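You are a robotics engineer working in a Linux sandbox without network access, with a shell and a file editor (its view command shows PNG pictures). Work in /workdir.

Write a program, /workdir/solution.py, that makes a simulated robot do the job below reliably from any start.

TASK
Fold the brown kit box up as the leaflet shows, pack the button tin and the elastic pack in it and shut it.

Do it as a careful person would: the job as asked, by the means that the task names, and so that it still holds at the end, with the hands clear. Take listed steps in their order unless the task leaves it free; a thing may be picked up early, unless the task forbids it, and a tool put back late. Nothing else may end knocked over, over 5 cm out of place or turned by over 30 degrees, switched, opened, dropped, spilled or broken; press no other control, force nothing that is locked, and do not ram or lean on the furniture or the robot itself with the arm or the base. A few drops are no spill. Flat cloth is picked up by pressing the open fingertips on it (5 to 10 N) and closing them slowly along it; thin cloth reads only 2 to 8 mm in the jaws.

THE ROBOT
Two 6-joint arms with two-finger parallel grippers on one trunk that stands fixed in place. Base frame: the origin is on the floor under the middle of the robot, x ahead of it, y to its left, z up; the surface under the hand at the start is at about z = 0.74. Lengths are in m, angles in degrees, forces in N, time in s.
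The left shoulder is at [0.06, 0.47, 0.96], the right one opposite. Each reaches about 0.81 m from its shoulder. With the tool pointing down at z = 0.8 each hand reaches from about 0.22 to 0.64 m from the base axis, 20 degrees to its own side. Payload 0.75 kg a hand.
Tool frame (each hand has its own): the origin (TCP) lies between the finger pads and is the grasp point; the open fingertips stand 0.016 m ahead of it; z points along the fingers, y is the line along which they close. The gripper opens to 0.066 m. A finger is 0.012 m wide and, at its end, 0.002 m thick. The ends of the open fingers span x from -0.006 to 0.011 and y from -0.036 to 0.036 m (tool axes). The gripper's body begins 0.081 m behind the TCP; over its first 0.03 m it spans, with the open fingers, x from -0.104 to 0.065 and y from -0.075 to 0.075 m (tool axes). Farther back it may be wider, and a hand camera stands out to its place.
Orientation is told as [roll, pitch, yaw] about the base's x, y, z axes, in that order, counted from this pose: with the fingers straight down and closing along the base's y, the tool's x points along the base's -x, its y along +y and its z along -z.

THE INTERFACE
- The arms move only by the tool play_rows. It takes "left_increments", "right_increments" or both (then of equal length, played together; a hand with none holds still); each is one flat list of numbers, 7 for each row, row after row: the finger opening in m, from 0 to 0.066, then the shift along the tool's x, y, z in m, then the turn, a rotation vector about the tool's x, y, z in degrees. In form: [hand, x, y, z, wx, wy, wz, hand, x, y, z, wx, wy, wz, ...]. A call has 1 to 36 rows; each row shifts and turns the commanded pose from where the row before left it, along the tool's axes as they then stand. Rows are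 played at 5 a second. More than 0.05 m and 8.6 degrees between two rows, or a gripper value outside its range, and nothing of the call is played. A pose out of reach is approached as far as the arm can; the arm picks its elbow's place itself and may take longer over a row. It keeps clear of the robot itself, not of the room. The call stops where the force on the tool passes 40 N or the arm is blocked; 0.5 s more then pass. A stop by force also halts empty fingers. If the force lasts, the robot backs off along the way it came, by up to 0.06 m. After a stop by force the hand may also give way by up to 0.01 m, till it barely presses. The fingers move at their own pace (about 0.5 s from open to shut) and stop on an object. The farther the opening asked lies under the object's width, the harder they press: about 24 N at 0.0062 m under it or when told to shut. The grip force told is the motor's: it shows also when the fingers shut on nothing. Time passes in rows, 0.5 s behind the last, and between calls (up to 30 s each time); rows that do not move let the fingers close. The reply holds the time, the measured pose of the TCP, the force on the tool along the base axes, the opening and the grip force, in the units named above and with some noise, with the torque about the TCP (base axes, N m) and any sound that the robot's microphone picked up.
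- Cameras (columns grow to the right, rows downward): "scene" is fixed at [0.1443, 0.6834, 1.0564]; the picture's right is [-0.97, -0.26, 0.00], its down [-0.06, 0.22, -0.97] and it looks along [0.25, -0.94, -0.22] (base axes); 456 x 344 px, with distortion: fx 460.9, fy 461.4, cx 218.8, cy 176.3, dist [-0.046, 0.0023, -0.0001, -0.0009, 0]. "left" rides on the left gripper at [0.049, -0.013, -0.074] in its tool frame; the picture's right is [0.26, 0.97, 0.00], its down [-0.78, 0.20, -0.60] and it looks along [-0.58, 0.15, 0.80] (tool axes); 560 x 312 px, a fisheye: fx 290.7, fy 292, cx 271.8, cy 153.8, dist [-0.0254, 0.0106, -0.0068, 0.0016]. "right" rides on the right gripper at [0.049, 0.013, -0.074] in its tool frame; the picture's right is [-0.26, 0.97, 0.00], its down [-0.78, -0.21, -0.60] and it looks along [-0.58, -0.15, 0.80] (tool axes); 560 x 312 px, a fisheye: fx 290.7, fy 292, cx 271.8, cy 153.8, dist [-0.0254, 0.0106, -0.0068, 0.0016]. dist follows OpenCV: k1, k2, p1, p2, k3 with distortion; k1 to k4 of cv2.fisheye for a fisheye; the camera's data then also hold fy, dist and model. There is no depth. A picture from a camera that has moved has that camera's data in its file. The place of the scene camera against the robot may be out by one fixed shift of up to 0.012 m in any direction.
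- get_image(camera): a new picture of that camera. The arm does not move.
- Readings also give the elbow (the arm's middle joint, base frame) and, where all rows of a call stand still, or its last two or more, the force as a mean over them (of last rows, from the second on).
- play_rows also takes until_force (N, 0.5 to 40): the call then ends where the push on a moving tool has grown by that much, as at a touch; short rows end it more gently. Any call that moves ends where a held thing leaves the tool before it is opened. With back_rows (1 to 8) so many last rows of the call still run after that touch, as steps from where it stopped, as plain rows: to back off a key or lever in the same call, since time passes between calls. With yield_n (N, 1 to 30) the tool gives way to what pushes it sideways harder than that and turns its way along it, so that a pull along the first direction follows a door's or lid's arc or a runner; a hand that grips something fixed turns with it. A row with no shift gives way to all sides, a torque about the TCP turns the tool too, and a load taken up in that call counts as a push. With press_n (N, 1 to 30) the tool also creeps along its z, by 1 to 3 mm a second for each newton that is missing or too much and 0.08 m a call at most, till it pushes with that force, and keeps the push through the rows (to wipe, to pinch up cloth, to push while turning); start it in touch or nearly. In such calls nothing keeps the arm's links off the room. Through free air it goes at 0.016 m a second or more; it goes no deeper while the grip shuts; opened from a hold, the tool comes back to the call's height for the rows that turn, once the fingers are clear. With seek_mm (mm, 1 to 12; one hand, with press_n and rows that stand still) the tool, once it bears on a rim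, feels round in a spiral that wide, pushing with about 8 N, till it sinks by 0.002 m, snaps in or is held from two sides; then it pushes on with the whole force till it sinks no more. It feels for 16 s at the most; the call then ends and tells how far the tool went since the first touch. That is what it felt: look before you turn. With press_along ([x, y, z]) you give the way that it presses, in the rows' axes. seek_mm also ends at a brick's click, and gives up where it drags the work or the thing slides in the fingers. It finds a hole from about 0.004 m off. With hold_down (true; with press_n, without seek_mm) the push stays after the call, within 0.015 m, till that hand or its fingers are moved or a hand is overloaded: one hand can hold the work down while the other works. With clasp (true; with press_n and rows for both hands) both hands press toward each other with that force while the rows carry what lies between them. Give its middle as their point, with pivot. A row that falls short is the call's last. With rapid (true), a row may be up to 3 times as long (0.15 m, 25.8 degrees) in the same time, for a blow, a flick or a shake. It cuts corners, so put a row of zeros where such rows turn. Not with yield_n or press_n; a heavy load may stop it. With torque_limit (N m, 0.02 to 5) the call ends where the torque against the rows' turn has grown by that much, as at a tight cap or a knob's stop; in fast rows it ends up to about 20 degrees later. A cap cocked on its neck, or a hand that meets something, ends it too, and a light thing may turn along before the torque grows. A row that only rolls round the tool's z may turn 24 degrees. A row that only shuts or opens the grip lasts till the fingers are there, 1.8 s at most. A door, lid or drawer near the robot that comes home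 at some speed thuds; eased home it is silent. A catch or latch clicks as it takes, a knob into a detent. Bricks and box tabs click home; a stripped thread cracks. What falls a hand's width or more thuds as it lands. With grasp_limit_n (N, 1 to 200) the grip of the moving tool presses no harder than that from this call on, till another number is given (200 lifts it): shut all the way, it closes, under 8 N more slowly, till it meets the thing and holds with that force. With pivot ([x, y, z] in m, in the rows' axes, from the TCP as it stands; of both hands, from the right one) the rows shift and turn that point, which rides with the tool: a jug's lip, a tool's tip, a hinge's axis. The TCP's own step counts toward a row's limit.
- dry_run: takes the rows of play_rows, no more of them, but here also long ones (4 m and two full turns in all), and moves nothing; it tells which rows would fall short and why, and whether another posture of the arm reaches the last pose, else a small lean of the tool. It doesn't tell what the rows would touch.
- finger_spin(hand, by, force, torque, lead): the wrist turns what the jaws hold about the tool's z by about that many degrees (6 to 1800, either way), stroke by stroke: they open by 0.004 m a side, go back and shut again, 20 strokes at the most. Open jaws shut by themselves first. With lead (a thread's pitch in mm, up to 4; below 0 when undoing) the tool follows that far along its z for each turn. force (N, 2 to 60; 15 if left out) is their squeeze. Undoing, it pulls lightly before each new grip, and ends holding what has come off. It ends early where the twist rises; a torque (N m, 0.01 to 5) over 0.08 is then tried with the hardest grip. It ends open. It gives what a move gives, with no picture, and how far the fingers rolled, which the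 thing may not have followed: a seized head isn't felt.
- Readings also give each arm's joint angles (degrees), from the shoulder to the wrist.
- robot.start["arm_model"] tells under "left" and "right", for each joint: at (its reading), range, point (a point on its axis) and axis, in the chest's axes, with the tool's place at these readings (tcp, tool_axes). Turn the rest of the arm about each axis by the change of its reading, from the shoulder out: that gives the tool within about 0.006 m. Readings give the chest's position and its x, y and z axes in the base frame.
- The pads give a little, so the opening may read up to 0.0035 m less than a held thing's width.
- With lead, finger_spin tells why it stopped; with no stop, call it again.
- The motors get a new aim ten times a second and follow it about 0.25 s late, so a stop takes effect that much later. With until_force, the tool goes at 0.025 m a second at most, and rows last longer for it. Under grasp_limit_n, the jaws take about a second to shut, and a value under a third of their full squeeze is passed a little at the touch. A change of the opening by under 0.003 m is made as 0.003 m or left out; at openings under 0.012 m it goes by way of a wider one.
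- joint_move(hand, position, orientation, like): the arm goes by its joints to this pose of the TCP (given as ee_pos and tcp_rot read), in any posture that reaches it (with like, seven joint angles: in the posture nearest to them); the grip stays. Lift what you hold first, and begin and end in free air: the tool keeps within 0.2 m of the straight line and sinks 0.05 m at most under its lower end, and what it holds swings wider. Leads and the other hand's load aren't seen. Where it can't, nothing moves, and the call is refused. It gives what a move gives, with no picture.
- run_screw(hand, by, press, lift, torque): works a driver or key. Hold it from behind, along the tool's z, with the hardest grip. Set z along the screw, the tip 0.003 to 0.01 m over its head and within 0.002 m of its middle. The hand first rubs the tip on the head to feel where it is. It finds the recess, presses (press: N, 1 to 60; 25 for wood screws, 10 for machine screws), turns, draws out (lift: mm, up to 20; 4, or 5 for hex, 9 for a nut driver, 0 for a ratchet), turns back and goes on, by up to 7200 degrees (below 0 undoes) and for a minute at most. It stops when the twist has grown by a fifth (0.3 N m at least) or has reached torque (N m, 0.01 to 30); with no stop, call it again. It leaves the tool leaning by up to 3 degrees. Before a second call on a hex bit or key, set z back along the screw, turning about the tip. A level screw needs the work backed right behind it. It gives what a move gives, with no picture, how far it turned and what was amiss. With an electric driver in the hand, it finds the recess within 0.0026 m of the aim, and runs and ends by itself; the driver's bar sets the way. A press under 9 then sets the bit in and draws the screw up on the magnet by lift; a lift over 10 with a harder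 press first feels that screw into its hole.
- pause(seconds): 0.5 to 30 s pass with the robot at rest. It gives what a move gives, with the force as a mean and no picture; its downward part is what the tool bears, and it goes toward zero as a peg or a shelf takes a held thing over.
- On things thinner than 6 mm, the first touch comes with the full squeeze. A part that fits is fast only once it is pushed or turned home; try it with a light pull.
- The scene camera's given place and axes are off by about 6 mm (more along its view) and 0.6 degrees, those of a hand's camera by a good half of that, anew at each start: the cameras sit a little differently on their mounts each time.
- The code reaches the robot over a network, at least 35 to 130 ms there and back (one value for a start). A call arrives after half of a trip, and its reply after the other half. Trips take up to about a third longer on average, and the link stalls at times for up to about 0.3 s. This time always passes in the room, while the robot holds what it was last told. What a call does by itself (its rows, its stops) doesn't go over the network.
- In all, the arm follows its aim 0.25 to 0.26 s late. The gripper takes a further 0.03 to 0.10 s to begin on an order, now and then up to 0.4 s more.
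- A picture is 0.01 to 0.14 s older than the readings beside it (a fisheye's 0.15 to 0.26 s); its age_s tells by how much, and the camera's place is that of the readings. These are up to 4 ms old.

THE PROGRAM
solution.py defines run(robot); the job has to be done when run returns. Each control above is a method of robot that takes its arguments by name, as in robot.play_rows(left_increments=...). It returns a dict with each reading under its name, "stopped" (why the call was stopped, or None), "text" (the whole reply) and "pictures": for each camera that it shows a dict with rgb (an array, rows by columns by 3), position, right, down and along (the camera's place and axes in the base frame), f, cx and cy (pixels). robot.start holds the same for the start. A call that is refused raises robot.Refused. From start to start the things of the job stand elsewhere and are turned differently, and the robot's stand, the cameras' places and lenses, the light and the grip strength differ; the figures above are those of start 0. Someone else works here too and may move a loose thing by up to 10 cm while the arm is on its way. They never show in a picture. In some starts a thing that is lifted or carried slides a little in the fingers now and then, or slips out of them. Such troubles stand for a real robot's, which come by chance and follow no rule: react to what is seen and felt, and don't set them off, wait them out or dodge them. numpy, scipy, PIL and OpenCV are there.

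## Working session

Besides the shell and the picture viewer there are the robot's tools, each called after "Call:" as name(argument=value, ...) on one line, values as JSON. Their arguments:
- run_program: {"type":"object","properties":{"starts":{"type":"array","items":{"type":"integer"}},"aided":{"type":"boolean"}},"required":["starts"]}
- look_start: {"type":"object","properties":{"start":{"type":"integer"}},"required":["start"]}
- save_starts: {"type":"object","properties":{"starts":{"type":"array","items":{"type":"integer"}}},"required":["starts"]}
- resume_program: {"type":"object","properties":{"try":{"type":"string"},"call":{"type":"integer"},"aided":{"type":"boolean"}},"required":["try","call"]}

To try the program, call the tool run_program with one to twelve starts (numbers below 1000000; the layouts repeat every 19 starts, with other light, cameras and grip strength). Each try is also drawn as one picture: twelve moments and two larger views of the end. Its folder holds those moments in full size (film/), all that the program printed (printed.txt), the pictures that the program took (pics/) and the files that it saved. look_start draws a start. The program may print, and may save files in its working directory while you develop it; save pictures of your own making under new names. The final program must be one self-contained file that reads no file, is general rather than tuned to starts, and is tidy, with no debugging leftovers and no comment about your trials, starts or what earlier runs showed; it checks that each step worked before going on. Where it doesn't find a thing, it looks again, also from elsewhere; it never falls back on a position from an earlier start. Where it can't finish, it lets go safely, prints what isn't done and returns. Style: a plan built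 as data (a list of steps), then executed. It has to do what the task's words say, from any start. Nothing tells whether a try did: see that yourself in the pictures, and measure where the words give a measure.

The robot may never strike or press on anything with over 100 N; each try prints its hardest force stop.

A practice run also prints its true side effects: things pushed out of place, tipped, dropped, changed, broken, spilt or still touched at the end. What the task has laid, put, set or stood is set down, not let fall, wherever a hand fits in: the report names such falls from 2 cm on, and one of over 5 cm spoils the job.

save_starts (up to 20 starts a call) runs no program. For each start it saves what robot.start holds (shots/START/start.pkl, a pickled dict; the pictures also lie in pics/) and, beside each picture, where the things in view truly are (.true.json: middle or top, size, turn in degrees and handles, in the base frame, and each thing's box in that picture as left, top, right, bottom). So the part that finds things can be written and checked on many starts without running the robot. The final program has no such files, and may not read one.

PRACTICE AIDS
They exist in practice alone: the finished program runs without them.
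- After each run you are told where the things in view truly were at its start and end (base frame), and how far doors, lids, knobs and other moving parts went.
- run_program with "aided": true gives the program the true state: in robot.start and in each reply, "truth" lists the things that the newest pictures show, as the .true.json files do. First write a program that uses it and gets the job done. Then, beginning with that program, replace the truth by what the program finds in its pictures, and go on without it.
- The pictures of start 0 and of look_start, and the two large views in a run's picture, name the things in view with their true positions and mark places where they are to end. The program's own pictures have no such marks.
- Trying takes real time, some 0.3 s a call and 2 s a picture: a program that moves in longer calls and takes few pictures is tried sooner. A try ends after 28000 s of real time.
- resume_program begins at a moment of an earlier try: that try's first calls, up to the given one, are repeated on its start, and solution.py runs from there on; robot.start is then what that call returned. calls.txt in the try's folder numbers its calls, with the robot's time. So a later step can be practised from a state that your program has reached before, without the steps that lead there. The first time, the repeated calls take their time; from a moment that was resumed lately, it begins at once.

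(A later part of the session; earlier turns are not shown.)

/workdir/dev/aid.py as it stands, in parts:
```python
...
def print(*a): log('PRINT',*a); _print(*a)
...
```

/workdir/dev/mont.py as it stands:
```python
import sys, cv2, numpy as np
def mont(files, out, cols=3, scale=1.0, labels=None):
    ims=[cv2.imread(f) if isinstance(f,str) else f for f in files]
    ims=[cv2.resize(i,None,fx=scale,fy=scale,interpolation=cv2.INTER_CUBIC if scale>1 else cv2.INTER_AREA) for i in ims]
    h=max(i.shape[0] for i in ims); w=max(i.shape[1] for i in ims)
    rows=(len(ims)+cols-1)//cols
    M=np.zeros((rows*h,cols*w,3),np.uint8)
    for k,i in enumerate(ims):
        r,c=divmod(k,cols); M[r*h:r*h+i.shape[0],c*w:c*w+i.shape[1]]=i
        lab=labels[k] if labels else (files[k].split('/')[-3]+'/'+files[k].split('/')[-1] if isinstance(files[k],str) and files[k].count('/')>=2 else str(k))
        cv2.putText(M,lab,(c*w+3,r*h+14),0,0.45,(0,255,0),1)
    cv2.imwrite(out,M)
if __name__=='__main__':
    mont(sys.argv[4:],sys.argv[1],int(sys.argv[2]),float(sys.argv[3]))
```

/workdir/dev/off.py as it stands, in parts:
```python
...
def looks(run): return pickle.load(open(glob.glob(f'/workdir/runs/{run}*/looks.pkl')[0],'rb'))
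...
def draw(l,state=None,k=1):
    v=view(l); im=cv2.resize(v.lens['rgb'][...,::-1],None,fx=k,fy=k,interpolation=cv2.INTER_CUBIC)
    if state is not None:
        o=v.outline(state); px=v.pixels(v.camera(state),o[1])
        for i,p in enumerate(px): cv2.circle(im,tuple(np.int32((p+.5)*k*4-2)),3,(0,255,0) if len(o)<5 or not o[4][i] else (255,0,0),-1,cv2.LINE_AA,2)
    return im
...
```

```bash
cd /workdir && cat src/e_sides.py src/f_front.py
```

```text
# ------------------------------------------------------------------------------ looking and holding

def require(condition, complaint):
    if not condition:
        raise Trouble(complaint)


def rise(hand, height):
    """Straight up to this height, unless the hand is higher."""
    point = hand.goal()[0]
    if point[2] < height:
        hand.go(((point[0], point[1], height),))


def look_from_back(cell, height=170, distance=230):
    rise(cell.right, height / 2)
    cell.look(cell.right, ((0, -distance, height), aim(0, 0, -90), OPEN),
              ((-40, 20 - distance, height + 50), aim(0, 0, -115), OPEN))


def look_from_front(cell):
    rise(cell.left, 85)
    cell.look(cell.left, ((0, 210, 170), aim(0, 0, 90), OPEN), ((-40, 190, 220), aim(0, 0, 115), OPEN))


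def look_past_holder(cell):
    (look_from_front if cell.holding is hold_by_right else look_from_back)(cell)


def press_floor(hand, u, v, axes, force):
    hand.go((vec(u, v, 53) - 40 * axes[:, 2], axes, 0), ((u, v, 15),))
    hand.press(-force * Z, (u, v, CARD), speed=30)
    hand.touch = hand.joints
    hand.go(((u, v, 2),))


def hold_by_left(cell):
    press_floor(cell.left, 0, 55, aim(40, -75, 90), 22)


def hold_by_right(cell, u=0, v=-50):
    press_floor(cell.right, u, v, aim(40, 85, 180), 15)


def hold(cell, way, *where):
    """Has the box held in this way, if it is not held so yet."""
    if cell.holding is not way:
        release(cell)
        way(cell, *where)
        cell.holding = way
        cell.belief.box_moved(2)


def release(cell):
    if cell.holding is None:
        return
    hand = cell.right if cell.holding is hold_by_right else cell.left
    hand.press(NO_FORCE)
    point = hand.goal()[0]
    if cell.holding is hold_by_wall:
        hand.go((None, None, 30), STAY, STAY)
    hand.go((point + 15 * Z,), (point + (0, 50 * (cell.holding is hold_by_left), 80),))
    cell.holding = None


def carry(cell, hand, x, y):
    """Takes the box, which the hand grips, to a place on the table and sets it square to the robot."""
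    point, axes = hand.tip()
    origin, square = cell.from_base((x, y, TABLE), np.eye(3))
    twist = rotation_vector(square)
    way = [(k * origin + rotation(k * twist) @ point + 4 * Z, rotation(k * twist) @ axes) for k in (0, 0.5, 1)]
    hand.go(*way, (origin + square @ point,), speed=70, spin=20)
    cell.belief.box_moved(5, (x, y))


def survey(cell):
    """Finds the blank, and learns from it how far the arms' readings are off."""
    left, right, belief = cell.left, cell.right, cell.belief
    belief.box_moved(0, (360, -150))
    for y in (-200, -100, -300):
        right.go((*cell.from_base((330, y, TABLE + 230), FINGERS_DOWN), OPEN))
        if belief.find(cell.view(right), 160, 45):
            break
    else:
        raise Trouble("the blank is not in sight")
    y = belief.box()[1][1]

    def above(x, beside, height, axes):
        return (*cell.from_base((x, y + beside, TABLE + height), axes), OPEN)

    left.go(above(320, 340, 200, FINGERS_DOWN))
    cell.look(right, above(340, -40, 130, aim(20, 120, -90)))
    cell.look(right, above(310, -40, 130, aim(25, 0, -130)))
    aside = max(0, -120 - y)
    cell.together([above(330, 60 + aside, 150, aim(25, -90, 180))], [above(320, -260, 170, aim(0, 0, -120))])
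    cell.look(left, STAY)
    cell.look(left, above(340, 20 + aside, 130, aim(30, -70, 90)))
    look_from_front(cell)


# ------------------------------------------------------------------------------ the sides and their ears

def pinch_ear(cell, s):
    """Grips a flat back ear by its edges, one fingertip sliding into the slit beside it."""
    hand, place = cell.right, vec(118.5 * s, -105, 0)

    def axes(lean):
        return aim(lean, 90 + 90 * s, -90)

    def closing(openings, rows):
        return [(None, None, opening) for opening in openings for _ in range(rows)]

    hand.touch = None
    hand.go((place + 80 * Z, axes(2.5), 62))
    hand.go((place + 10 * Z,), speed=100, within=2.5)
    hand.press(-12 * Z, place + 2 * Z, speed=30)
    hand.go(*closing((58.9, 55.8, 52.7, 49.6, 46.5), 2), (None, axes(1.5)), (None, axes(0.3)), STAY,
            *closing((43.4, 40.3), 3), *closing((37.2, 0), 2))
    cell.belief.box_moved(3)
    require(40 < hand.opening < 45, "the ear is not between the fingers")
    hand.go(hand.tip(), push=NO_FORCE)


def tilt_side(cell, s):
    """Turns the pinched ear about the side's crease, far enough for a finger to get under the side."""
    hand = cell.right
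    point, axes = hand.tip()
    pivot = point + (-25.2 * s, 0, 2.5)
    way = [swing(point, axes, pivot, -s * Y, angle) for angle in range(5, 51, 5)]
    cell.belief.expect(end("side", s), 21, 8)
    cell.belief.expect(end("back ear", s), 0, 4)
    cell.belief.box_moved(4)
    hand.go(*way, spin=30)
    point, axes = way[-1]
    hand.go((None, None, 46), STAY, (point - 20 * axes[:, 2] + 12 * Z,))


def lift_side(cell, s, place=None):
    release(cell)
    look_from_back(cell)
    if cell.angle(end("side", s)) < 12:
        pinch_ear(cell, s)
        if place:
            carry(cell, cell.right, *place)
        tilt_side(cell, s)
        hold(cell, hold_by_left)
        look_from_back(cell)
    require(cell.angle(end("side", s)) >= 12, "the side still lies flat")


def fold_side(cell, s):
    """Pushes the side well past upright and keeps it there, so that it springs back to upright."""
    hand, name, axes = cell.right, end("side", s), aim(30, 90, -90)
    finger = np.sign(axes[0, 1]) * s

    def pushing(angle, effort=1.0):
        edge, frame = spot(name, {name: angle}, s * 145.5, -20)
        force = frame[:, 2] * effort * (6 + 0.3 * max(0, angle - 132))
        if angle > 90:
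            point = spot(name, {name: angle}, s * 134, -20)[0] - 1.5 * (angle > 105) * frame[:, 2]
            return (*finger_at(point, axes, 46, finger), force)
        point = finger_at(edge - 12 * Z, axes, 46, finger)[0]
        inmost = (s * (point + finger_points(46, [finger], 12) @ axes.T)[:, 0]).min()
        return point + X * (edge[0] - s * inmost), axes, 46, force * (1, 1, 0.5)

    hold(cell, hold_by_left)
    rest = float(np.clip(cell.angle(name), 20, 70))
    outside = pushing(rest)[0] + (9 * s, 0, 2)
    hand.go((outside + 70 * Z, axes, 46), (outside,))
    cell.belief.expect(name, 92, 8)
    cell.belief.box_moved(3)
    for ear in ("front ear", "back ear"):
        cell.belief.expect(end(ear, s), -10, 8)
    hand.go(pushing(rest, 0), *[pushing(a) for a in (30, 40, 50, 60, 75, 90, 105, 120, 130, 140, 150) if a > rest],
            speed=60)
    cell.wait(10)
    hand.go(pushing(135, 0.6), pushing(120, 0.4), pushing(105, 0.2), pushing(91, 0), pushing(70, 0),
            (pushing(70)[0] + 35 * Z,), speed=100)
    look_from_back(cell)
    require(cell.angle(name) > 84, "the side does not stand")


def grip_side(cell, s, v):
    hand, name = cell.right, end("side", s)
    point = spot(name, cell.belief.angles(), 127 * s, v, CARD / 2)[0]
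    axes = turn(s * Y, min(90 - cell.angle(name), 10) / 2) @ aim(0, 90, -90)
    hand.go((point - 50 * axes[:, 2], axes, 34), (point,), *[STAY] * 4, SHUT, STAY, STAY)
    require(hand.opening > 0.5, "the side is not between the fingers")


def shift_box(cell, x, y):
    release(cell)
    grip_side(cell, FAR, -50)
    carry(cell, cell.right, x, y)
    cell.right.back_off(30, 50)
    look_from_back(cell)
    require(np.linalg.norm(cell.belief.box()[1][:2] - (x, y)) < 15, "the box has not come along")


def fold_ear(cell, s, ear):
    """Sweeps an ear round with the pad of an open finger, low down, and keeps it there a while."""
    name, e = end(ear, s), 1 if ear == "front ear" else -1
    hand = cell.left if e > 0 else cell.right
    axes = aim(42, -82 if s > 0 else -100, 90) if e > 0 else aim(45, 90, -90)
    finger, least, most, dwell = np.sign(axes[0, 1]) * s, *((80, 146, 2) if e > 0 else (86, 157, 4))
    hold(cell, hold_by_right if e > 0 else hold_by_left)
    look_past_holder(cell)
    angles = cell.belief.angles()

    def pushing(angle):
        v = e * (83.2 + (45 if angle < 60 else 40))
        return against(name, {**angles, name: angle}, 109 * s, v, axes, 56, finger, bite=2)

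    cell.belief.expect(name, 88, 10)
    cell.belief.expect(end("side", s), None, 4)
    cell.belief.box_moved(2)
    if angles[name] < 45:
        u = 104 + 56 * np.sin(np.radians(10 - min(angles[name], -10)))
        outside = finger_at((s * u, e * 116, 12), axes, 56, finger)[0]
        hand.go((outside + (0, 20 * e, 60), axes, 56))
        hand.go((outside + (0, 15 * e, 15),), (outside,), speed=100)
        hand.go(finger_at((110 * s, 119 * e, 12), axes, 56, finger), *map(pushing, (0, 15, 30, 45)), speed=70)
    else:
        most, dwell = most + 5, dwell + 3
        hand.go((pushing(50)[0] + (0, 10 * e, 70), axes, 56), pushing(50))
    hand.go(*map(pushing, (60, 75, 90, 105, 120, 135, 146, most)), speed=70)
    cell.wait(dwell)
    hand.go(*map(pushing, (130, 105, 85, 68)), (pushing(68)[0] + (0, 10 * e, 60),), speed=100)
    look_past_holder(cell)
    require(cell.angle(name) >= least, "the ear has sprung back")


# ------------------------------------------------------------------------------ the front wall

WALL_MIDDLE = 83.2                               # v of the finished front wall's middle


def astride(lean, sway):
    """Tool axes with the jaws closing across the front wall."""
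    return turn(-X, lean) @ aim(sway, 0, 180)


def round_front(u, radius, angle):
    """A point at this distance from the front wall's crease, and this far up from flat."""
    return vec(u, 86.6 + radius * np.cos(np.radians(angle)), CARD / 2 + radius * np.sin(np.radians(angle)))


def expect_front(cell, front, top, inner, doubt):
    for name, angle in (("front", front), ("top", top), ("inner", inner)):
        cell.belief.expect(name, angle, doubt)


def crease_top(cell, x, y):
    """Breaks the crease at the top of the front wall, which is stiffer than those on both sides of it.

    The right hand lifts the box so that the left can grip the wall's end; the left then turns it up
    against the table while it draws the box to (x, y).
    """
    left, right, u = cell.left, cell.right, -45

    def fork(v, w, opening):
        return finger_at((u, v, w), astride(48, 0), opening, 1)

    look_from_front(cell)
    left.go(finger_at((u, 215, 70), astride(45, 0), 30, 1))
    release(cell)
    grip_side(cell, NEAR, 45)
    grip = right.tip()[0]
    cell.belief.box_moved(4)
    right.go((grip + (5, 0, 45),), speed=60)
    left.go(fork(205, 12, 44), fork(165, 11, 44), speed=80)
    right.go((grip + 20 * Z,), speed=60)
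    left.go(fork(150, 10, 40), fork(143, 11, 26), fork(137, 12, 13), *[fork(133, 13, 0)] * 3, speed=40)
    right.back_off(30, 50)
    require(1 < left.opening < 4.5, "the front wall's end is not between the fingers")
    right.go(((0, -230, 170), aim(0, 0, -90), OPEN))
    shift = cell.from_base((x, y, TABLE), np.eye(3))[0]

    def drawing(k):
        return vec(u, 133, 5) + k * shift, astride(48 - 58 * k, 18 * k)

    left.go(drawing(0), push=-4 * Z)
    left.go(*map(drawing, (0.15, 0.3, 0.45, 0.6, 0.8, 1)), speed=40, spin=25)
    cell.belief.box_moved(10, (x, y), np.degrees(rotation_vector(cell.belief.box()[0])[2]))
    expect_front(cell, 0, 58, 5, 10)
    cell.wait(2)
    look_from_back(cell)
    hold(cell, hold_by_right, -20, -20)


def raise_front(cell):
    """Lifts the front wall by its gripped end, and lets go of it."""
    left = cell.left
    point, axes = left.tip()
    left.go((point, axes), push=NO_FORCE)

    def lifted(angle):
        return round_front(point[0], 48, angle), astride(-5, 18)

    expect_front(cell, 30, 46, 2, 8)
    left.go(*map(lifted, (10, 20, 30, 40, 50, 58)), speed=50)
    cell.wait(1)
    left.go(lifted(45), (*lifted(35), 30), (lifted(35)[0] + (0, 15, 65),))
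    look_from_front(cell)
    require(cell.angle("front") > 12 and cell.angle("top") > 25, "the front wall is not creased")


def roll_front(cell):
    """Stands the front wall up and rolls its end over the ears, one finger before it and one behind."""
    left, u = cell.left, -20

    def behind(radius, angle, lean, opening):
        return finger_at(round_front(u, radius, angle), astride(lean, 15 - max(0, lean - 10)), opening, -1)

    def rolling(front, top, inner, lean, force, overlap, opening=None, bite=1):
        axes, angles = astride(lean, 15 - max(0, lean - 10) / 2), dict(front=front, top=top, inner=inner)
        point, frame = spot("inner", angles, u, 187.5 - overlap)
        point = point - frame[:, 2] * (2 * max(0, frame[2, 1]) - bite)
        if opening is None:
            outside, wall = spot("front", angles, u, 100, -2)
            opening = (outside - point) @ wall[:, 2] / (axes[:, 1] @ wall[:, 2])
        return (*finger_at(point, axes, opening, -1), force * frame[:, 2])

    hold(cell, hold_by_right, -20, -20)
    expect_front(cell, 70, 70, 60, 20)
    left.go(behind(115, 45, 35, 20), behind(75, 17, 35, 20), behind(56, 17, 35, 20), speed=100)
    left.go(*[behind(47, a, 35 - 0.16 * a, 20 + 0.25 * a) for a in (25, 40, 55, 70, 84)], speed=60)
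    cell.wait(2)
    left.go(behind(47, 65, 22, 40), behind(50, 50, 22, 45), behind(70, 47, 22, 45), speed=100)
    left.go(rolling(42, 46, 2, 24, 0, 9, 58, bite=-4), rolling(52, 52, 3, 26, 1, 10, 58),
            rolling(61, 60, 4, 28, 2, 11, 58), rolling(70, 70, 6, 30, 4, 12, 58), speed=60)
    left.go(rolling(73, 82, 8, 26, 5, 13, 56), rolling(73, 94, 14, 24, 8, 13, 54), speed=60)
    cell.wait(2)
    for stage in ((80, 86, 10, 23, 6, 16), (88, 80, 10, 22, 6, 17), (89, 88, 14, 20, 8, 16), (89, 90, 30, 17, 8, 15),
                  (89, 90, 50, 10, 5, 13)):
        left.go(rolling(*stage), speed=60, ramp=20)
    left.go((*wall_pinch(26, 20), NO_FORCE))
    pinch_wall(cell)


def wall_pinch(opening, height):
    return finger_at((-20, 88, height), astride(0, 15), opening, 1)


def pinch_wall(cell):
    """Squeezes the foot of the rolled wall and drags it down, so that its tabs stand over their slots."""
    left = cell.left
    left.go(wall_pinch(34, 17))
    left.go(wall_pinch(34, 12), wall_pinch(30, 7), push=-6 * Z)
    for opening in (24, 18, 13):
        left.go(wall_pinch(opening, 6), STAY)
    left.go((*wall_pinch(9, 6)[:2], 0), STAY, STAY)
    require(6.5 < left.opening < 11, "the front wall is not rolled over")
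    foot, axes = left.tip()
    left.go((foot, axes, 14, NO_FORCE), STAY, STAY)
    left.go((foot + 16 * Z,), speed=40)
    left.go(SHUT, STAY, STAY, STAY)
    for force in (10, 20, 28):
        left.press(-force * Z, foot + 13 * Z)
    left.go((foot + 6 * Z,), speed=20)
    foot, axes = left.tip()
    left.go((foot, axes, 22, NO_FORCE), STAY, STAY)
    left.go((foot + 75 * Z,), speed=60)
    expect_front(cell, 90, 76, 102, 3)


def latch_front(cell):
    """Presses on the wall's top till both tabs have clicked home."""
    left = cell.left
    hold(cell, hold_by_right, -20, -20)
    for u in (-20, -50, -10):
        if cell.clicks >= 2:
            break
        left.go(((u, 80, 75), aim(8, 0, 90), 0), ((u, 80, 62),), within=1.5)
        for force in (10, 20, 28):
            left.press(-force * Z, (u, 80, 51), speed=40)
        left.press(NO_FORCE, (u, 80, 62))
    if cell.clicks < 2:
        left.go((wall_pinch(34, 85)), wall_pinch(34, 20))
        pinch_wall(cell)
    require(cell.clicks >= 2, "the tabs have not clicked home")
    expect_front(cell, 90, 90, 90, 0)
    for s in (FAR, NEAR):
        cell.belief.expect(end("side", s), 90, 1)
        cell.belief.expect(end("front ear", s), 90, 0)
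    cell.belief.box_moved(3)
    look_from_front(cell)


WALL_GRIP = vec(-10, WALL_MIDDLE, 12)


def hold_by_wall(cell):
    left = cell.left
    left.go((WALL_GRIP + 73 * Z, astride(0, 15), 32))
    left.go((WALL_GRIP,), STAY, STAY, SHUT, STAY, STAY, speed=80)
    require(6.5 < left.opening < 11, "the front wall is not between the fingers")
    left.press(-22 * Z)
```

```bash
cd /workdir && cat src/g_lid.py src/h_pack.py src/i_plan.py; cat dev/aid.py dev/b.sh dev/off.py dev/sum.sh
```

```text
# ------------------------------------------------------------------------------ the lid

def look_at_lid(cell):
    cell.look(cell.right, ((0, -330, 250), aim(0, 0, -90), OPEN), ((-30, -300, 290), aim(0, 0, -110), OPEN))


def lid_slope(cell):
    """The back wall's angle at which a straight lid would have its end where this lid has it."""
    point = spot("lid", cell.belief.angles(), 0, -290, CARD / 2)[0]
    return np.degrees(np.arctan2(point[2] - CARD / 2, -86.6 - point[1]))


def raise_back(cell):
    """Tips the box so that the right hand can fork the lid's end, and lifts the back wall by it."""
    left, right = cell.left, cell.right
    hold(cell, hold_by_wall)
    look_from_back(cell)
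    axes = aim(50, 90, 180)
    finger = -np.sign(axes[1, 1])
    under = finger_at((0, -320, 8), axes, 60, finger)[0]
    right.go((under - 130 * axes[:, 2], axes, 60))
    left.press(NO_FORCE)
    grip = left.goal()

    def tipped(angle):
        return swing(*grip, vec(0, 88, 0), -X, angle)

    def lifting(angle):
        opening = np.interp(angle, (10, 45), (60, 40))
        return against("lid", dict(back=angle), 0, -318, aim(min(50, 92 - angle), 90, 180), opening, finger)

    left.go(tipped(5), tipped(10), spin=15)
    right.go((under,), speed=90)
    left.go(tipped(5), tipped(0), spin=20)
    left.press(-22 * Z)
    cell.belief.box_moved(3)
    cell.belief.expect("back", 30, 12)
    cell.belief.expect("lid", 2, 4)
    right.go(*map(lifting, (8, 16, 24)), speed=70)
    right.go(*map(lifting, range(32, 89, 8)), speed=100)
    cell.wait(1)


def along_lid(back, u, v, w, roll, opening, s, slant):
    """The waypoint with the jaws along the lid, the outer fingertip at (u, v, w) of it, rolled like a wing."""
    point, frame = spot("lid", dict(back=back), u, v, w)
    rolled = frame @ turn(-s * Y, roll)
    axes = rolled @ turn(s * Z, slant) @ aim(90, 90, 90 - 90 * s)
    return finger_at(point, axes, opening, -np.sign(rolled[:, 2] @ axes[:, 1]))


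def fold_wing(cell, s, from_fork=False):
    """Grips a wing from the lid's end and rolls it well past square."""
    right, name = cell.right, end("wing", s)

    def on_wing(back, roll, opening=0):
        cos, sin, face = np.cos(np.radians(roll)), np.sin(np.radians(roll)), CARD / 2 if opening else 0
        return along_lid(back, s * (92 + 32 * cos + face * sin), -267, CARD / 2 + 32 * sin - face * cos,
                         roll, opening, s, 11)

    if from_fork:
        first, back, rest = 86, 60, 0
        right.go(along_lid(first, 45 * s, -280, 0, 0, 55, s, 0), along_lid(first, 85 * s, -268, 0, 0, 40, s, 4),
                 on_wing(first, 0, 22), speed=100, ramp=60)
        right.go(on_wing(first, 0, 10), on_wing(first, 0), STAY, STAY, ramp=60)
    else:
        hold(cell, hold_by_wall)
        look_at_lid(cell)
        first = back = lid_slope(cell)
        rest = max(0, cell.angle(name))
        point, axes, _ = on_wing(first, rest)
        right.go((point - 95 * axes[:, 2], axes, 64))
        right.go((point,), STAY, SHUT, STAY, STAY, speed=100)
    require(1 < right.opening < 4.5, "the wing is not between the fingers")
    cell.belief.expect(name, 86, 10)
    cell.belief.expect("back", 32, 8)
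    cell.belief.expect("lid", 2, 4)
    cell.belief.expect("flap", -5, 8)
    cell.belief.box_moved(2)
    rolls = [roll for roll in (15, 30, 45, 60, 75, 90, 105) if roll > rest]
    if rolls:
        right.go(*[on_wing(np.interp(roll, (45, 105), (first, back)), roll) for roll in rolls], spin=45)
    right.go(*[on_wing(back, roll) for roll in (113, 120, 128, 135, 143, 152)], spin=25)
    cell.wait(12)
    point, axes, _ = on_wing(back, 92)
    right.go(on_wing(back, 130), on_wing(back, 110), (point, axes), (None, None, 24), STAY,
             (point - 35 * axes[:, 2],), (point - 95 * axes[:, 2],), spin=50, speed=100)
    look_at_lid(cell)
    require(cell.angle(name) > 76, "the wing has sprung back")


def fold_flap(cell):
    """Grips the lid's flap and creases it, lowering the lid to make room for the hand."""
    right = cell.right

    def on_flap(back, angle, opening=0):
        point, frame = spot("flap", dict(back=back, flap=angle), -18, -312, CARD / 2)
        return point, frame @ aim(90, 90, 180), opening

    hold(cell, hold_by_wall)
    look_at_lid(cell)
    first, rest = lid_slope(cell), cell.angle("flap")
    point, axes, _ = on_flap(first, rest)
    right.go((point - 55 * axes[:, 2], axes, 64))
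    right.go((point,), STAY, SHUT, STAY, STAY, speed=100)
    require(1 < right.opening < 4.5, "the flap is not between the fingers")
    cell.belief.expect("flap", 85, 10)
    cell.belief.expect("back", 16, 8)
    cell.belief.expect("lid", 2, 4)
    cell.belief.box_moved(2)
    right.go(*[on_flap(first + (4 - first) * k / 8, rest + (143 - rest) * k / 9) for k in range(1, 9)], spin=40)
    right.go(on_flap(4, 143))
    cell.wait(15)
    point, axes, _ = on_flap(24, 86, 26)
    right.go(on_flap(8, 120), on_flap(16, 100), on_flap(24, 86), (None, None, 26), STAY,
             (point - 60 * axes[:, 2],), spin=45, speed=100)
    look_at_lid(cell)
    require(cell.angle("flap") > 72, "the flap has sprung back")


def shut_lid(cell):
    """The right hand swings the lid over; the flap slides into the box down a finger of the left."""
    left, right = cell.left, cell.right

    def on_lid(back, lid, distance, lean, opening=0):
        axes = aim(lean, 90, 180)
        point = spot("lid", dict(back=back, lid=lid), 0, -135.4 - distance)[0]
        return finger_at(point, axes, opening, -np.sign(axes[1, 1]))

    def shoehorn(w, lean, opening, v=89.5):
        return finger_at((-10, v, w), astride(lean, 15 - lean / 2), opening, 1)

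    hold(cell, hold_by_wall)
    look_at_lid(cell)
    slope = lid_slope(cell)
    point, axes, _ = on_lid(slope - 6, 0, 138, 66, 64)
    right.go((point - 70 * axes[:, 2] + 60 * Z, axes, 64))
    right.go((point - 60 * axes[:, 2],), (point,), speed=100)
    right.go(*[on_lid(back, 0, 138, 66, 64) for back in np.linspace(slope + 4, 90, 8)], speed=100)
    right.go(on_lid(90, 12, 135, 72, 64), on_lid(90, 26, 130, 76, 64), on_lid(90, 26, 100, 74, 30),
             on_lid(90, 26, 72, 66), speed=70, ramp=50)
    left.go(left.tip(), push=NO_FORCE)
    cell.holding = None
    left.go(shoehorn(14, 0, 12), shoehorn(15, 0, 20), shoehorn(21, 20, 22), ramp=40, speed=60)
    left.go(shoehorn(30, 40, 24), speed=60, within=2.5)
    right.go(on_lid(90, 36, 72, 55), on_lid(90, 46, 72, 48), on_lid(90, 54, 72, 42), speed=50)
    for lid, distance in ((62, 80), (68, 90), (73, 100), (77, 105), (81, 110), (85, 110)):
        right.go(on_lid(90, lid, distance, 42 - 0.4 * (lid - 54)), speed=50)
    left.go(shoehorn(42, 40, 24, 100), shoehorn(75, 40, 24, 125), shoehorn(110, 35, 20, 180), speed=80)
    right.go(on_lid(90, 90, 110, 30), speed=20, push=-8 * Z)
    right.go((on_lid(90, 74, 110, 30)[0], None, None, NO_FORCE), speed=40)
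    cell.belief.expect("back", 90, 2)
    cell.belief.expect("lid", 90, 6)
    for name in ("flap", end("wing", FAR), end("wing", NEAR)):
        cell.belief.expect(name, 90, 0)
    cell.belief.box_moved(8)
    look_from_front(cell)
    require(cell.angle("lid") > 85, "the lid is not down")


# ------------------------------------------------------------------------------ the things to pack

@dataclass(frozen=True)
class Thing:
    name: str
    size: tuple
    channel: int                                 # the colour in which it stands out
    place: tuple                                 # (u, v) in the box


TIN = Thing("button tin", (66, 44, 20), 0, (38, 12))
PACK = Thing("elastic pack", (70, 46, 20), 2, (-38, 12))
SUPPORT = TABLE + 4                              # table, tray and the box's floor all lie about this high
PACKING_LEAN = 25


def coloured_patches(view, thing):
    """Convex hulls, in pixels, of the patches that have the thing's colour."""
    red, green, blue = np.moveaxis(np.log(view.rgb), 2, 0)
    if thing.channel == 0:
        redness = (red - green) - 0.8 * (green - blue)
        mask = (redness - np.median(redness[view.hidden == 0]) > 0.17) & (red - green > 0.2)
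    else:
        mask = blue - red > 0.5 - view.table_tint
    mask = np.uint8(mask & (view.rgb.max(2) > 0.25 * view.level))
    mask = cv2.morphologyEx(mask, cv2.MORPH_CLOSE, np.ones((7, 7)))
    hulls = map(cv2.convexHull, cv2.findContours(mask, cv2.RETR_EXTERNAL, cv2.CHAIN_APPROX_NONE)[0])
    return [hull for hull in hulls if cv2.contourArea(hull) > 150]


def find_thing(cell, view, thing):
    """The thing's (x, y, yaw) in the base frame, by laying its shape on a patch of its colour; or None."""
    camera = view.camera(cell.belief.state)
    corners = np.array([(x, y, z) for x in (-0.5, 0, 0.5) for y in (-0.5, 0, 0.5) for z in (0, 1)]) * thing.size
    best = (0.72, None)
    for hull in coloured_patches(view, thing):
        patch = cv2.fillConvexPoly(np.zeros(view.hidden.shape, np.uint8), hull, 1) * (view.hidden == 0)

        def overlap(pose):
            pixels = view.pixels(camera, corners @ turn(Z, pose[2]).T + (pose[0], pose[1], SUPPORT))
            shape = cv2.fillConvexPoly(np.zeros_like(patch), cv2.convexHull(np.int32(16 * pixels)), 1, shift=4)
            both = np.count_nonzero(shape & patch)
            unseen = np.count_nonzero(shape * view.hidden)
            return both / (np.count_nonzero(shape | patch) - 0.8 * unseen + 1)

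        rays = unproject(view.lens, hull) @ camera[1]
        if rays[:, 2].max() > -0.2:
            continue
        ground = camera[0] + rays * (SUPPORT + 0.7 * thing.size[2] - camera[0][2]) / rays[:, 2:]
        middle, sides, _ = cv2.minAreaRect(np.float32(ground[:, :2]))
        if not 35 < max(sides) < 120:
            continue
        pose = max((vec(*middle, yaw) for yaw in range(0, 180, 15)), key=overlap)
        for stride in (4, 4, 2, 2, 1, 1, 0.5):
            for axis in np.eye(3):
                pose = max((pose + k * stride * axis for k in (0, -1, 1)), key=overlap)
        best = max(best, (overlap(pose), tuple(pose)), key=lambda candidate: candidate[0])
    return best[1]


def seek_thing(cell, thing):
    """Looks over the table, from one lookout after the other, till the thing is seen."""
    left = cell.left
    rise(left, 110)
    for x, y, lean in ((320, 200, 0), (320, 330, 0), (320, 20, 10), (430, 200, 0), (270, 150, 0)):
        left.go((*cell.from_base((x, y, TABLE + 220), aim(lean, -90, 180)), OPEN), speed=200, spin=60)
        pose = find_thing(cell, cell.view(left), thing)
        if pose:
            return pose
    raise Trouble(f"the {thing.name} is not in sight")


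def grips(cell, pose):
    """Tool axes to take a thing across its width and to set it down, those that suit the arm first."""
    left, choices = cell.left, []
    for toward in (pose[2], pose[2] + 180):
        for camera in (180, 0):
            point, take = cell.from_base((*pose[:2], SUPPORT), aim(PACKING_LEAN, toward, toward + camera))
            put = aim(PACKING_LEAN, -90, camera - 90)
            joints = np.degrees([left.solve(point + height * Z, take) for height in (0, 90)])
            margin = min(joints[:, 4].min() - 10, 160 - np.abs(joints[:, 5]).max(), 130 - np.abs(joints[:, 3]).max())
            choices.append((min(margin, 25) + camera / 36, take, put))
    return max(choices, key=lambda choice: choice[0])[1:]


def in_box(cell, pose):
    u, v, _ = cell.from_base((*pose[:2], TABLE), np.eye(3))[0]
    return abs(u) < 75 and -66 < v < 58


def hover_over(cell, thing, pose):
    """Brings the open hand over the thing and looks again, till it lies where it was last seen."""
    left = cell.left
    for _ in range(5):
        take, put = grips(cell, pose)
        point = cell.from_base((*pose[:2], TABLE), np.eye(3))[0]
        left.go((point + 10 * Z - 85 * take[:, 2] + 20 * take[:, 0], take, OPEN), spin=60)
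        before, pose = pose, find_thing(cell, cell.view(left), thing) or seek_thing(cell, thing)
        twist = (pose[2] - before[2] + 90) % 180 - 90
        if np.hypot(pose[0] - before[0], pose[1] - before[1]) < 12 and abs(twist) < 12 and left.goal()[0][2] < 150:
            return cell.from_base((*pose[:2], TABLE), np.eye(3))[0], turn(Z, twist) @ take, put
    raise Trouble(f"the {thing.name} does not stay where it is seen")


def holds(hand, thing):
    return thing.size[1] - 12 < hand.opening < thing.size[1] + 8


def bring_box_near(cell, x, y):
    hold(cell, hold_by_wall)
    cell.left.press(NO_FORCE)
    carry(cell, cell.left, x, y)
    release(cell)
    look_at_lid(cell)


def pack(cell, thing):
    """Takes a thing across its width, sets it down on the box's floor and sees that it lies there."""
    left, place = cell.left, vec(*thing.place, 0)
    release(cell)
    pose = seek_thing(cell, thing)
    if not in_box(cell, pose):
        point, take, put = hover_over(cell, thing, pose)
        left.go((point + 6 * Z - 35 * take[:, 2], take), within=3)
        left.go((point + 6 * Z,), STAY, SHUT, STAY, STAY, STAY, speed=60)
        require(holds(left, thing), f"the {thing.name} is not between the fingers")
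        for way in ([(point + 45 * Z,)], [((place[0], 170, 75), put)], [(place + 75 * Z,)]):
            left.go(*way, speed=120, spin=50)
            require(holds(left, thing), f"the {thing.name} has slipped from the fingers")
        left.go((place + 20 * Z,), speed=80, within=4)
        left.press(-3 * Z, place + 3 * Z, speed=30)
        left.go((None, None, 60, NO_FORCE), STAY, STAY, (place + 75 * Z,))
        left.go((place + (0, 45, 110), aim(PACKING_LEAN, -90, 90), OPEN), spin=60)
        pose = find_thing(cell, cell.view(left), thing)
    require(pose and in_box(cell, pose), f"the {thing.name} does not lie in the box")


# ------------------------------------------------------------------------------ the job

@dataclass(frozen=True)
class Step:
    title: str
    action: object
    arguments: tuple = ()
    tries: int = 3


PLAN = [
    Step("find the blank", survey),
    Step("lift the far side", lift_side, (FAR, (345, -190)), 5),
    Step("fold the far side up", fold_side, (FAR,)),
    Step("make room at the near side", shift_box, (392, -188)),
    Step("lift the near side", lift_side, (NEAR,), 5),
    Step("fold the near side up", fold_side, (NEAR,)),
    Step("make room at the far side", shift_box, (374, -188)),
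    Step("fold the near back ear in", fold_ear, (NEAR, "back ear")),
    Step("fold the far back ear in", fold_ear, (FAR, "back ear")),
    Step("fold the far front ear in", fold_ear, (FAR, "front ear")),
    Step("fold the near front ear in", fold_ear, (NEAR, "front ear")),
    Step("crease the top of the front wall", crease_top, (350, -140)),
    Step("raise the front wall", raise_front, (), 1),
    Step("roll the front wall over the ears", roll_front),
    Step("click the tabs home", latch_front),
    Step("raise the back wall", raise_back),
    Step("fold the near wing in", fold_wing, (NEAR, True)),
    Step("fold the far wing in", fold_wing, (FAR,)),
    Step("fold the flap in", fold_flap),
    Step("draw the box within the left hand's reach", bring_box_near, (340, -112)),
    Step("pack the button tin", pack, (TIN,), 5),
    Step("pack the elastic pack", pack, (PACK,), 5),
    Step("shut the lid", shut_lid),
]


def clear_hands(cell):
    """Lets go of everything and takes both hands up and away from the box."""
    for hand, v in ((cell.right, -260), (cell.left, 230)):
        hand.go(hand.tip(), push=NO_FORCE)
        hand.back_off(min(OPEN, hand.opening + 14), 35)
        rise(hand, 120)
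        hand.go(((0, v, 200), aim(0, 0, np.sign(v) * 90)))
    cell.holding = None


def carry_out(cell, step):
    """Tries a step till it has worked; tells what was amiss if it has not."""
    for _ in range(step.tries):
        try:
            step.action(cell, *step.arguments)
            return None
        except Trouble as trouble:
            complaint = str(trouble)
            print(f"{step.title}: {complaint}")
            clear_hands(cell)
    return complaint


def run(robot):
    cell = Cell(robot)
    for number, step in enumerate(PLAN):
        if carry_out(cell, step):
            print("Not done: " + "; ".join(rest.title for rest in PLAN[number:]))
            return
    clear_hands(cell)
    print("The box is folded, packed and shut.")


# ---- development only
import pickle, sys, time, traceback
np.set_printoptions(precision=1, suppress=True, linewidth=200)
LOG=open('log.txt','w')
def log(*a): LOG.write(' '.join(' '.join(str(x) for x in a).split()).replace('[ ','[')+'\n'); LOG.flush()
TN={'left side':'far side','right side':'near side','left front ear':'far front ear','right front ear':'near front ear','left back ear':'far back ear','right back ear':'near back ear','front wall':'front','wall top':'top','inner wall':'inner','back wall':'back','lid':'lid','left lid wing':'far wing','right lid wing':'near wing','lid flap':'flap'}
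SN={'far side':'sF','near side':'sN','far front ear':'feF','near front ear':'feN','far back ear':'beF','near back ear':'beN','front':'F','top':'T','inner':'I','back':'B','lid':'Lid','far wing':'wF','near wing':'wN','flap':'Fl'}
class Proxy:
    def __init__(s,r): s.r=r; s.start=r.start; s.Refused=r.Refused; s.n=0; s.truth=r.start.get('truth',[]); s.last=r.start; s.ang={}; s.shown={}; s.seen=set(); s.looks=[]; s.off=None; s.box=None; s.things={}; s.update()
    def update(s):
        d={t['name']:t for t in s.truth}; s.now={TN[n[14:]]:t['now'] for n,t in d.items() if 'now' in t and n[14:] in TN}; s.things.update(d)
        if 'brown kit box' in d: b=d['brown kit box']; s.box=np.r_[1000*np.array(b['centre'][:2]),b['yaw']%360-180]; s.tilt=b.get('tilt',0)
        ld=d.get('brown kit box lid')
        if ld and 'back' not in s.now and s.box is not None:
            e=turn(Z,s.box[2]).T@(np.array(ld['centre'])-ld['pivot']); s.now['back']=(np.degrees(np.arctan2(e[2],-e[1]))+90)%360-90-s.now['lid']
        s.ang.update(s.now)
    def __getattr__(s,name):
        def call(**k):
            s.n+=1; r=getattr(s.r,name)(**k)
            if name=='dry_run':
                if 'short' in r['text']: log('SHORT',r['text'][:330])
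                return r
            s.last=r if 'clock' in r else s.last; s.truth=r.get('truth',[]); s.update()
            if r['stopped']: log('STOP',r['stopped'][:70])
            for l in r['text'].split('\n'):
                if l.startswith('heard'): log('HEARD',l[:80])
                elif not l.startswith(('left_','right_','chest','clock','truth')) and l.strip() and l[:25] not in s.seen: s.seen.add(l[:25]); log('TEXT',l[:160])
            return r
        return call
    def news(s):
        o=[]
        if s.box is not None and np.abs(s.box-s.shown.get('box',999)).max()>1.5: s.shown['box']=s.box; o.append('box %.0f %.0f %.0f'%tuple(s.box))
        if s.box is not None and s.tilt>1: o.append('tilt %.0f'%s.tilt)
        for k,v in s.ang.items():
            if abs(v-s.shown.get(k,0))>1.5: s.shown[k]=v; o.append('%s=%.0f'%(SN[k],v))
        for n in ('button tin','elastic pack'):
            if n in s.things:
                p=np.r_[1000*np.array(s.things[n]['centre']),s.things[n]['yaw'],s.things[n].get('tilt',0)]
                if np.abs(p-s.shown.get(n,999)).max()>2: s.shown[n]=p; o.append(n[:3]+str(p.round().astype(int)))
        return ' '.join(o)
def caller():
    for f in traceback.extract_stack()[:-2][::-1]:
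        if f.name not in('go','press','back_off','look','rise','wait','_go'): return '%s:%d'%(f.name[:12],f.lineno)
_g=Hand.go
def _go(h,*w,**k):
    _g(h,*w,**k); R=h.cell.robot; I=lambda x:np.round(x).astype(int)
    log(' ',caller(),h.side[0],I(h.tip()[0]),'e',I(h.tip()[0]-h.goal()[0]),'f',I(R.last[h.side+'_ft_force']),'g%.1f'%h.opening,R.news())
Hand.go=_go
_w=Cell.wait
def _wait(c,t): _w(c,t); log('  wait',c.robot.news())
Cell.wait=_wait
_o=Belief.observe
def _observe(b,v):
    R=PROXY; before=b.state.copy(),b.spread.copy(); t0=time.time(); good=_o(b,v)
    R.looks.append(dict(step=R.step,side=v.side,joints=v.joints,mount=v.mount,lens={k:x for k,x in v.lens.items() if k!='rgb'},png=cv2.imencode('.png',v.lens['rgb'])[1],before=before,after=b.state.copy(),good=good,box=R.box,ang=dict(R.ang),now=dict(R.now),off=R.off))
    if R.box is None: log('LOOK',v.side[0],good,b.last); return good
    est=np.r_[b.state[18:20],np.degrees(b.state[20])]; e=est-R.box-(0 if R.off is None else R.off); A=b.angles()
    bad={k:A[k]-x for k,x in R.now.items() if abs(A[k]-x)>2.5}
    log('LOOK',len(R.looks)-1,v.side[0],'ok' if good else 'FAIL',*b.last,'err',e,*['%s %.0f/%.0f~%.0f'%(SN[k],A[k],R.now[k],b.doubt(k)) for k in bad])
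    if FIX and R.off is not None:
        if not good or np.abs(e[:2]).max()>FIX or abs(e[2])>3:
            t=R.box+R.off; b.state=b.state.copy(); b.state[18:21]=t[0],t[1],np.radians(t[2]); log('FIXED box'); good=True
        for k,x in bad.items():
            if abs(x)>FIX: b.expect(k,R.now[k],3); log('FIXED',k)
    return good
Belief.observe=_observe
_f=find_thing
def find_thing(c,v,th):
    p=_f(c,v,th); T=PROXY.things.get(th.name)
    PROXY.looks.append(dict(step=PROXY.step,thing=th.name,side=v.side,joints=v.joints,mount=v.mount,lens={k:x for k,x in v.lens.items() if k!='rgb'},png=cv2.imencode('.png',v.lens['rgb'])[1],before=(c.belief.state.copy(),c.belief.spread.copy()),pose=p,true=T))
    log('THING',len(PROXY.looks)-1,th.name,p and np.array(p),*([np.r_[np.array(p[:2])-1000*np.array(T['centre'][:2]),(p[2]-T['yaw']+90)%180-90]] if p and T else [])); return p
_co=carry_out
def carry_out(cell,step):
    R=cell.robot; k=PLAN_ALL.index(step); R.step=k
    if k==STOP_AT: raise SystemExit
    if k==1 and R.off is None and R.box is not None: R.off=np.r_[cell.belief.state[18:20],np.degrees(cell.belief.state[20])]-R.box; log('off',R.off,'L',np.degrees(cell.belief.state[:6]),'R',np.degrees(cell.belief.state[9:15]))
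    H=lambda h:{**{a:x for a,x in h.__dict__.items() if a not in('cell','order')},'order':dict(h.order.__dict__)}
    open('cp_%d.txt'%k,'w').write(pickle.dumps(dict(k=k,n=R.n,off=R.off,ang=R.ang,state=cell.belief.state,spread=cell.belief.spread,L=H(cell.left),R=H(cell.right),holding=cell.holding and cell.holding.__name__,more={a:x for a,x in cell.__dict__.items() if a not in('robot','belief','left','right','hands','holding','just_looked')})).hex())
    log('STEP',k,step.title,'call',R.n,'t %.0f'%R.last['clock'])
    return _co(cell,step)
PLAN_ALL=list(PLAN); _run=run; _print=print; _init=Cell.__init__
def print(*a): log('PRINT',*a); _print(*a)
def _resume(c,robot):
    d=pickle.loads(bytes.fromhex(STATE)); c.robot=robot; c.belief=Belief(); c.belief.state,c.belief.spread=d['state'],d['spread']; robot.n=d['n']; robot.off=d['off']; robot.ang={**d['ang'],**robot.ang}
    c.left,c.right=c.hands=[Hand.__new__(Hand),Hand.__new__(Hand)]; c.__dict__.update(d['more']); c.holding=d['holding'] and globals()[d['holding']]; c.just_looked=None
    for h,k in zip(c.hands,'LR'): h.__dict__.update(d[k]); h.cell=c; h.order=Order(**d[k]['order'])
def run(robot):
    global PROXY
    PROXY=Proxy(robot); PROXY.step=0
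    if STATE: Cell.__init__=_resume; PLAN[:]=PLAN_ALL[pickle.loads(bytes.fromhex(STATE))['k']:]
    try: _run(PROXY)
    except SystemExit: pass
    except BaseException: log('CRASH',traceback.format_exc()[-700:]); _print('CRASH')
    log('END t %.0f'%PROXY.last['clock'],*['%s=%.0f'%(SN[k],v) for k,v in PROXY.ang.items()]); pickle.dump(PROXY.looks,open('looks.pkl','wb'))
#!/bin/bash
# b.sh FIX STOP_AT [run_dir step] : build solution.py with the development aid
cd /workdir; { cat $(ls src/*.py | LC_ALL=C sort); echo "FIX=$1; STOP_AT=$2"; if [ -n "$3" ]; then echo "STATE='$(cat runs/$3*/cp_$4.txt)'"; else echo "STATE=None"; fi; cat dev/aid.py; } > solution.py
[ -n "$3" ] && ls -d runs/$3* && grep "^STEP $4 " runs/$3*/log.txt; python3 -c "compile(open('solution.py').read(),'s','exec')"
import pickle,glob,sys,time
sys.path.insert(0,'/workdir/dev')
exec(compile(''.join(open(f).read() for f in sorted(glob.glob('/workdir/src/*.py'))),'src','exec'))
from mont import mont
np.set_printoptions(precision=1,suppress=True,linewidth=200)
SN={'far side':'sF','near side':'sN','far front ear':'feF','near front ear':'feN','far back ear':'beF','near back ear':'beN','front':'F','top':'T','inner':'I','back':'B','lid':'Lid','far wing':'wF','near wing':'wN','flap':'Fl'}
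def looks(run): return pickle.load(open(glob.glob(f'/workdir/runs/{run}*/looks.pkl')[0],'rb'))
def view(l): return View({**l['lens'],'rgb':cv2.imdecode(l['png'],1)},l['side'],l['joints'],l['mount'])
def belief(l): b=Belief(); b.state,b.spread=l['before'][0].copy(),l['before'][1].copy(); return b
def draw(l,state=None,k=1):
    v=view(l); im=cv2.resize(v.lens['rgb'][...,::-1],None,fx=k,fy=k,interpolation=cv2.INTER_CUBIC)
    if state is not None:
        o=v.outline(state); px=v.pixels(v.camera(state),o[1])
        for i,p in enumerate(px): cv2.circle(im,tuple(np.int32((p+.5)*k*4-2)),3,(0,255,0) if len(o)<5 or not o[4][i] else (255,0,0),-1,cv2.LINE_AA,2)
    return im
if __name__=='__main__':
    L=looks(sys.argv[1]); ids=list(map(int,sys.argv[3:])); mont([draw(L[i],L[i].get('after') if sys.argv[2]=='1' else None) for i in ids],'/workdir/v/a.png',3,1,[str(i) for i in ids])
#!/bin/bash
# sum.sh RUN : key lines of each start of a run
cd /workdir; for d in runs/$1_*; do echo "== $d"; grep -E "^(PRINT|STOP|SHORT|CRASH|FIXED|END|HEARD|THING|LOOK.*(FAIL|~)|STEP)" $d/log.txt | awk '/^STEP/{s=$2; next} {print s": "$0}' | cut -c1-${2:-170}; done
```

```bash
cd /workdir && python3 - <<'E'
import sys; sys.path.insert(0,'dev')
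from off import *
for r in ('075_start13','075_start6','075_start0'):
    L=looks(r); print(r,[(i,l['step'],l['side'][0]) for i,l in enumerate(L)])
L=looks('075_start13')
ids=[i for i,l in enumerate(L) if l['step'] in (7,8,9,10)]
print(ids)
mont([draw(L[i],None,1)[0:312,60:500] for i in ids[-6:]],'/workdir/v/a.png',3,1,[str(i) for i in ids[-6:]])
E
```

```text
075_start13 [(0, 0, 'r'), (1, 0, 'r'), (2, 0, 'r'), (3, 0, 'l'), (4, 0, 'l'), (5, 1, 'r'), (6, 1, 'r'), (7, 2, 'r'), (8, 3, 'r'), (9, 4, 'r'), (10, 4, 'r'), (11, 5, 'r'), (12, 6, 'r'), (13, 7, 'r'), (14, 7, 'r'), (15, 8, 'r'), (16, 9, 'l'), (17, 9, 'l'), (18, 10, 'l'), (19, 11, 'r'), (20, 12, 'l'), (21, 14, 'l'), (22, 15, 'r'), (23, 16, 'r'), (24, 17, 'r'), (25, 18, 'r'), (26, 19, 'r'), (27, 20, 'l'), (28, 20, 'l'), (29, 20, 'l'), (30, 21, 'l'), (31, 21, 'l'), (32, 21, 'l'), (33, 21, 'l'), (34, 21, 'l'), (35, 22, 'r'), (36, 22, 'l')]
075_start6 [(0, 0, 'r'), (1, 0, 'r'), (2, 0, 'r'), (3, 0, 'l'), (4, 0, 'l'), (5, 1, 'r'), (6, 1, 'r'), (7, 2, 'r'), (8, 3, 'r'), (9, 4, 'r'), (10, 5, 'r'), (11, 6, 'r'), (12, 7, 'r'), (13, 7, 'r'), (14, 8, 'r'), (15, 9, 'l'), (16, 9, 'l'), (17, 10, 'l'), (18, 11, 'r'), (19, 12, 'l')]
075_start0 [(0, 0, 'r'), (1, 0, 'r'), (2, 0, 'r'), (3, 0, 'l'), (4, 0, 'l'), (5, 1, 'r'), (6, 1, 'r'), (7, 2, 'r'), (8, 3, 'r'), (9, 4, 'r'), (10, 5, 'r'), (11, 6, 'r'), (12, 7, 'r'), (13, 7, 'r'), (14, 7, 'r')]
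[13, 14, 15, 16, 17, 18]
```

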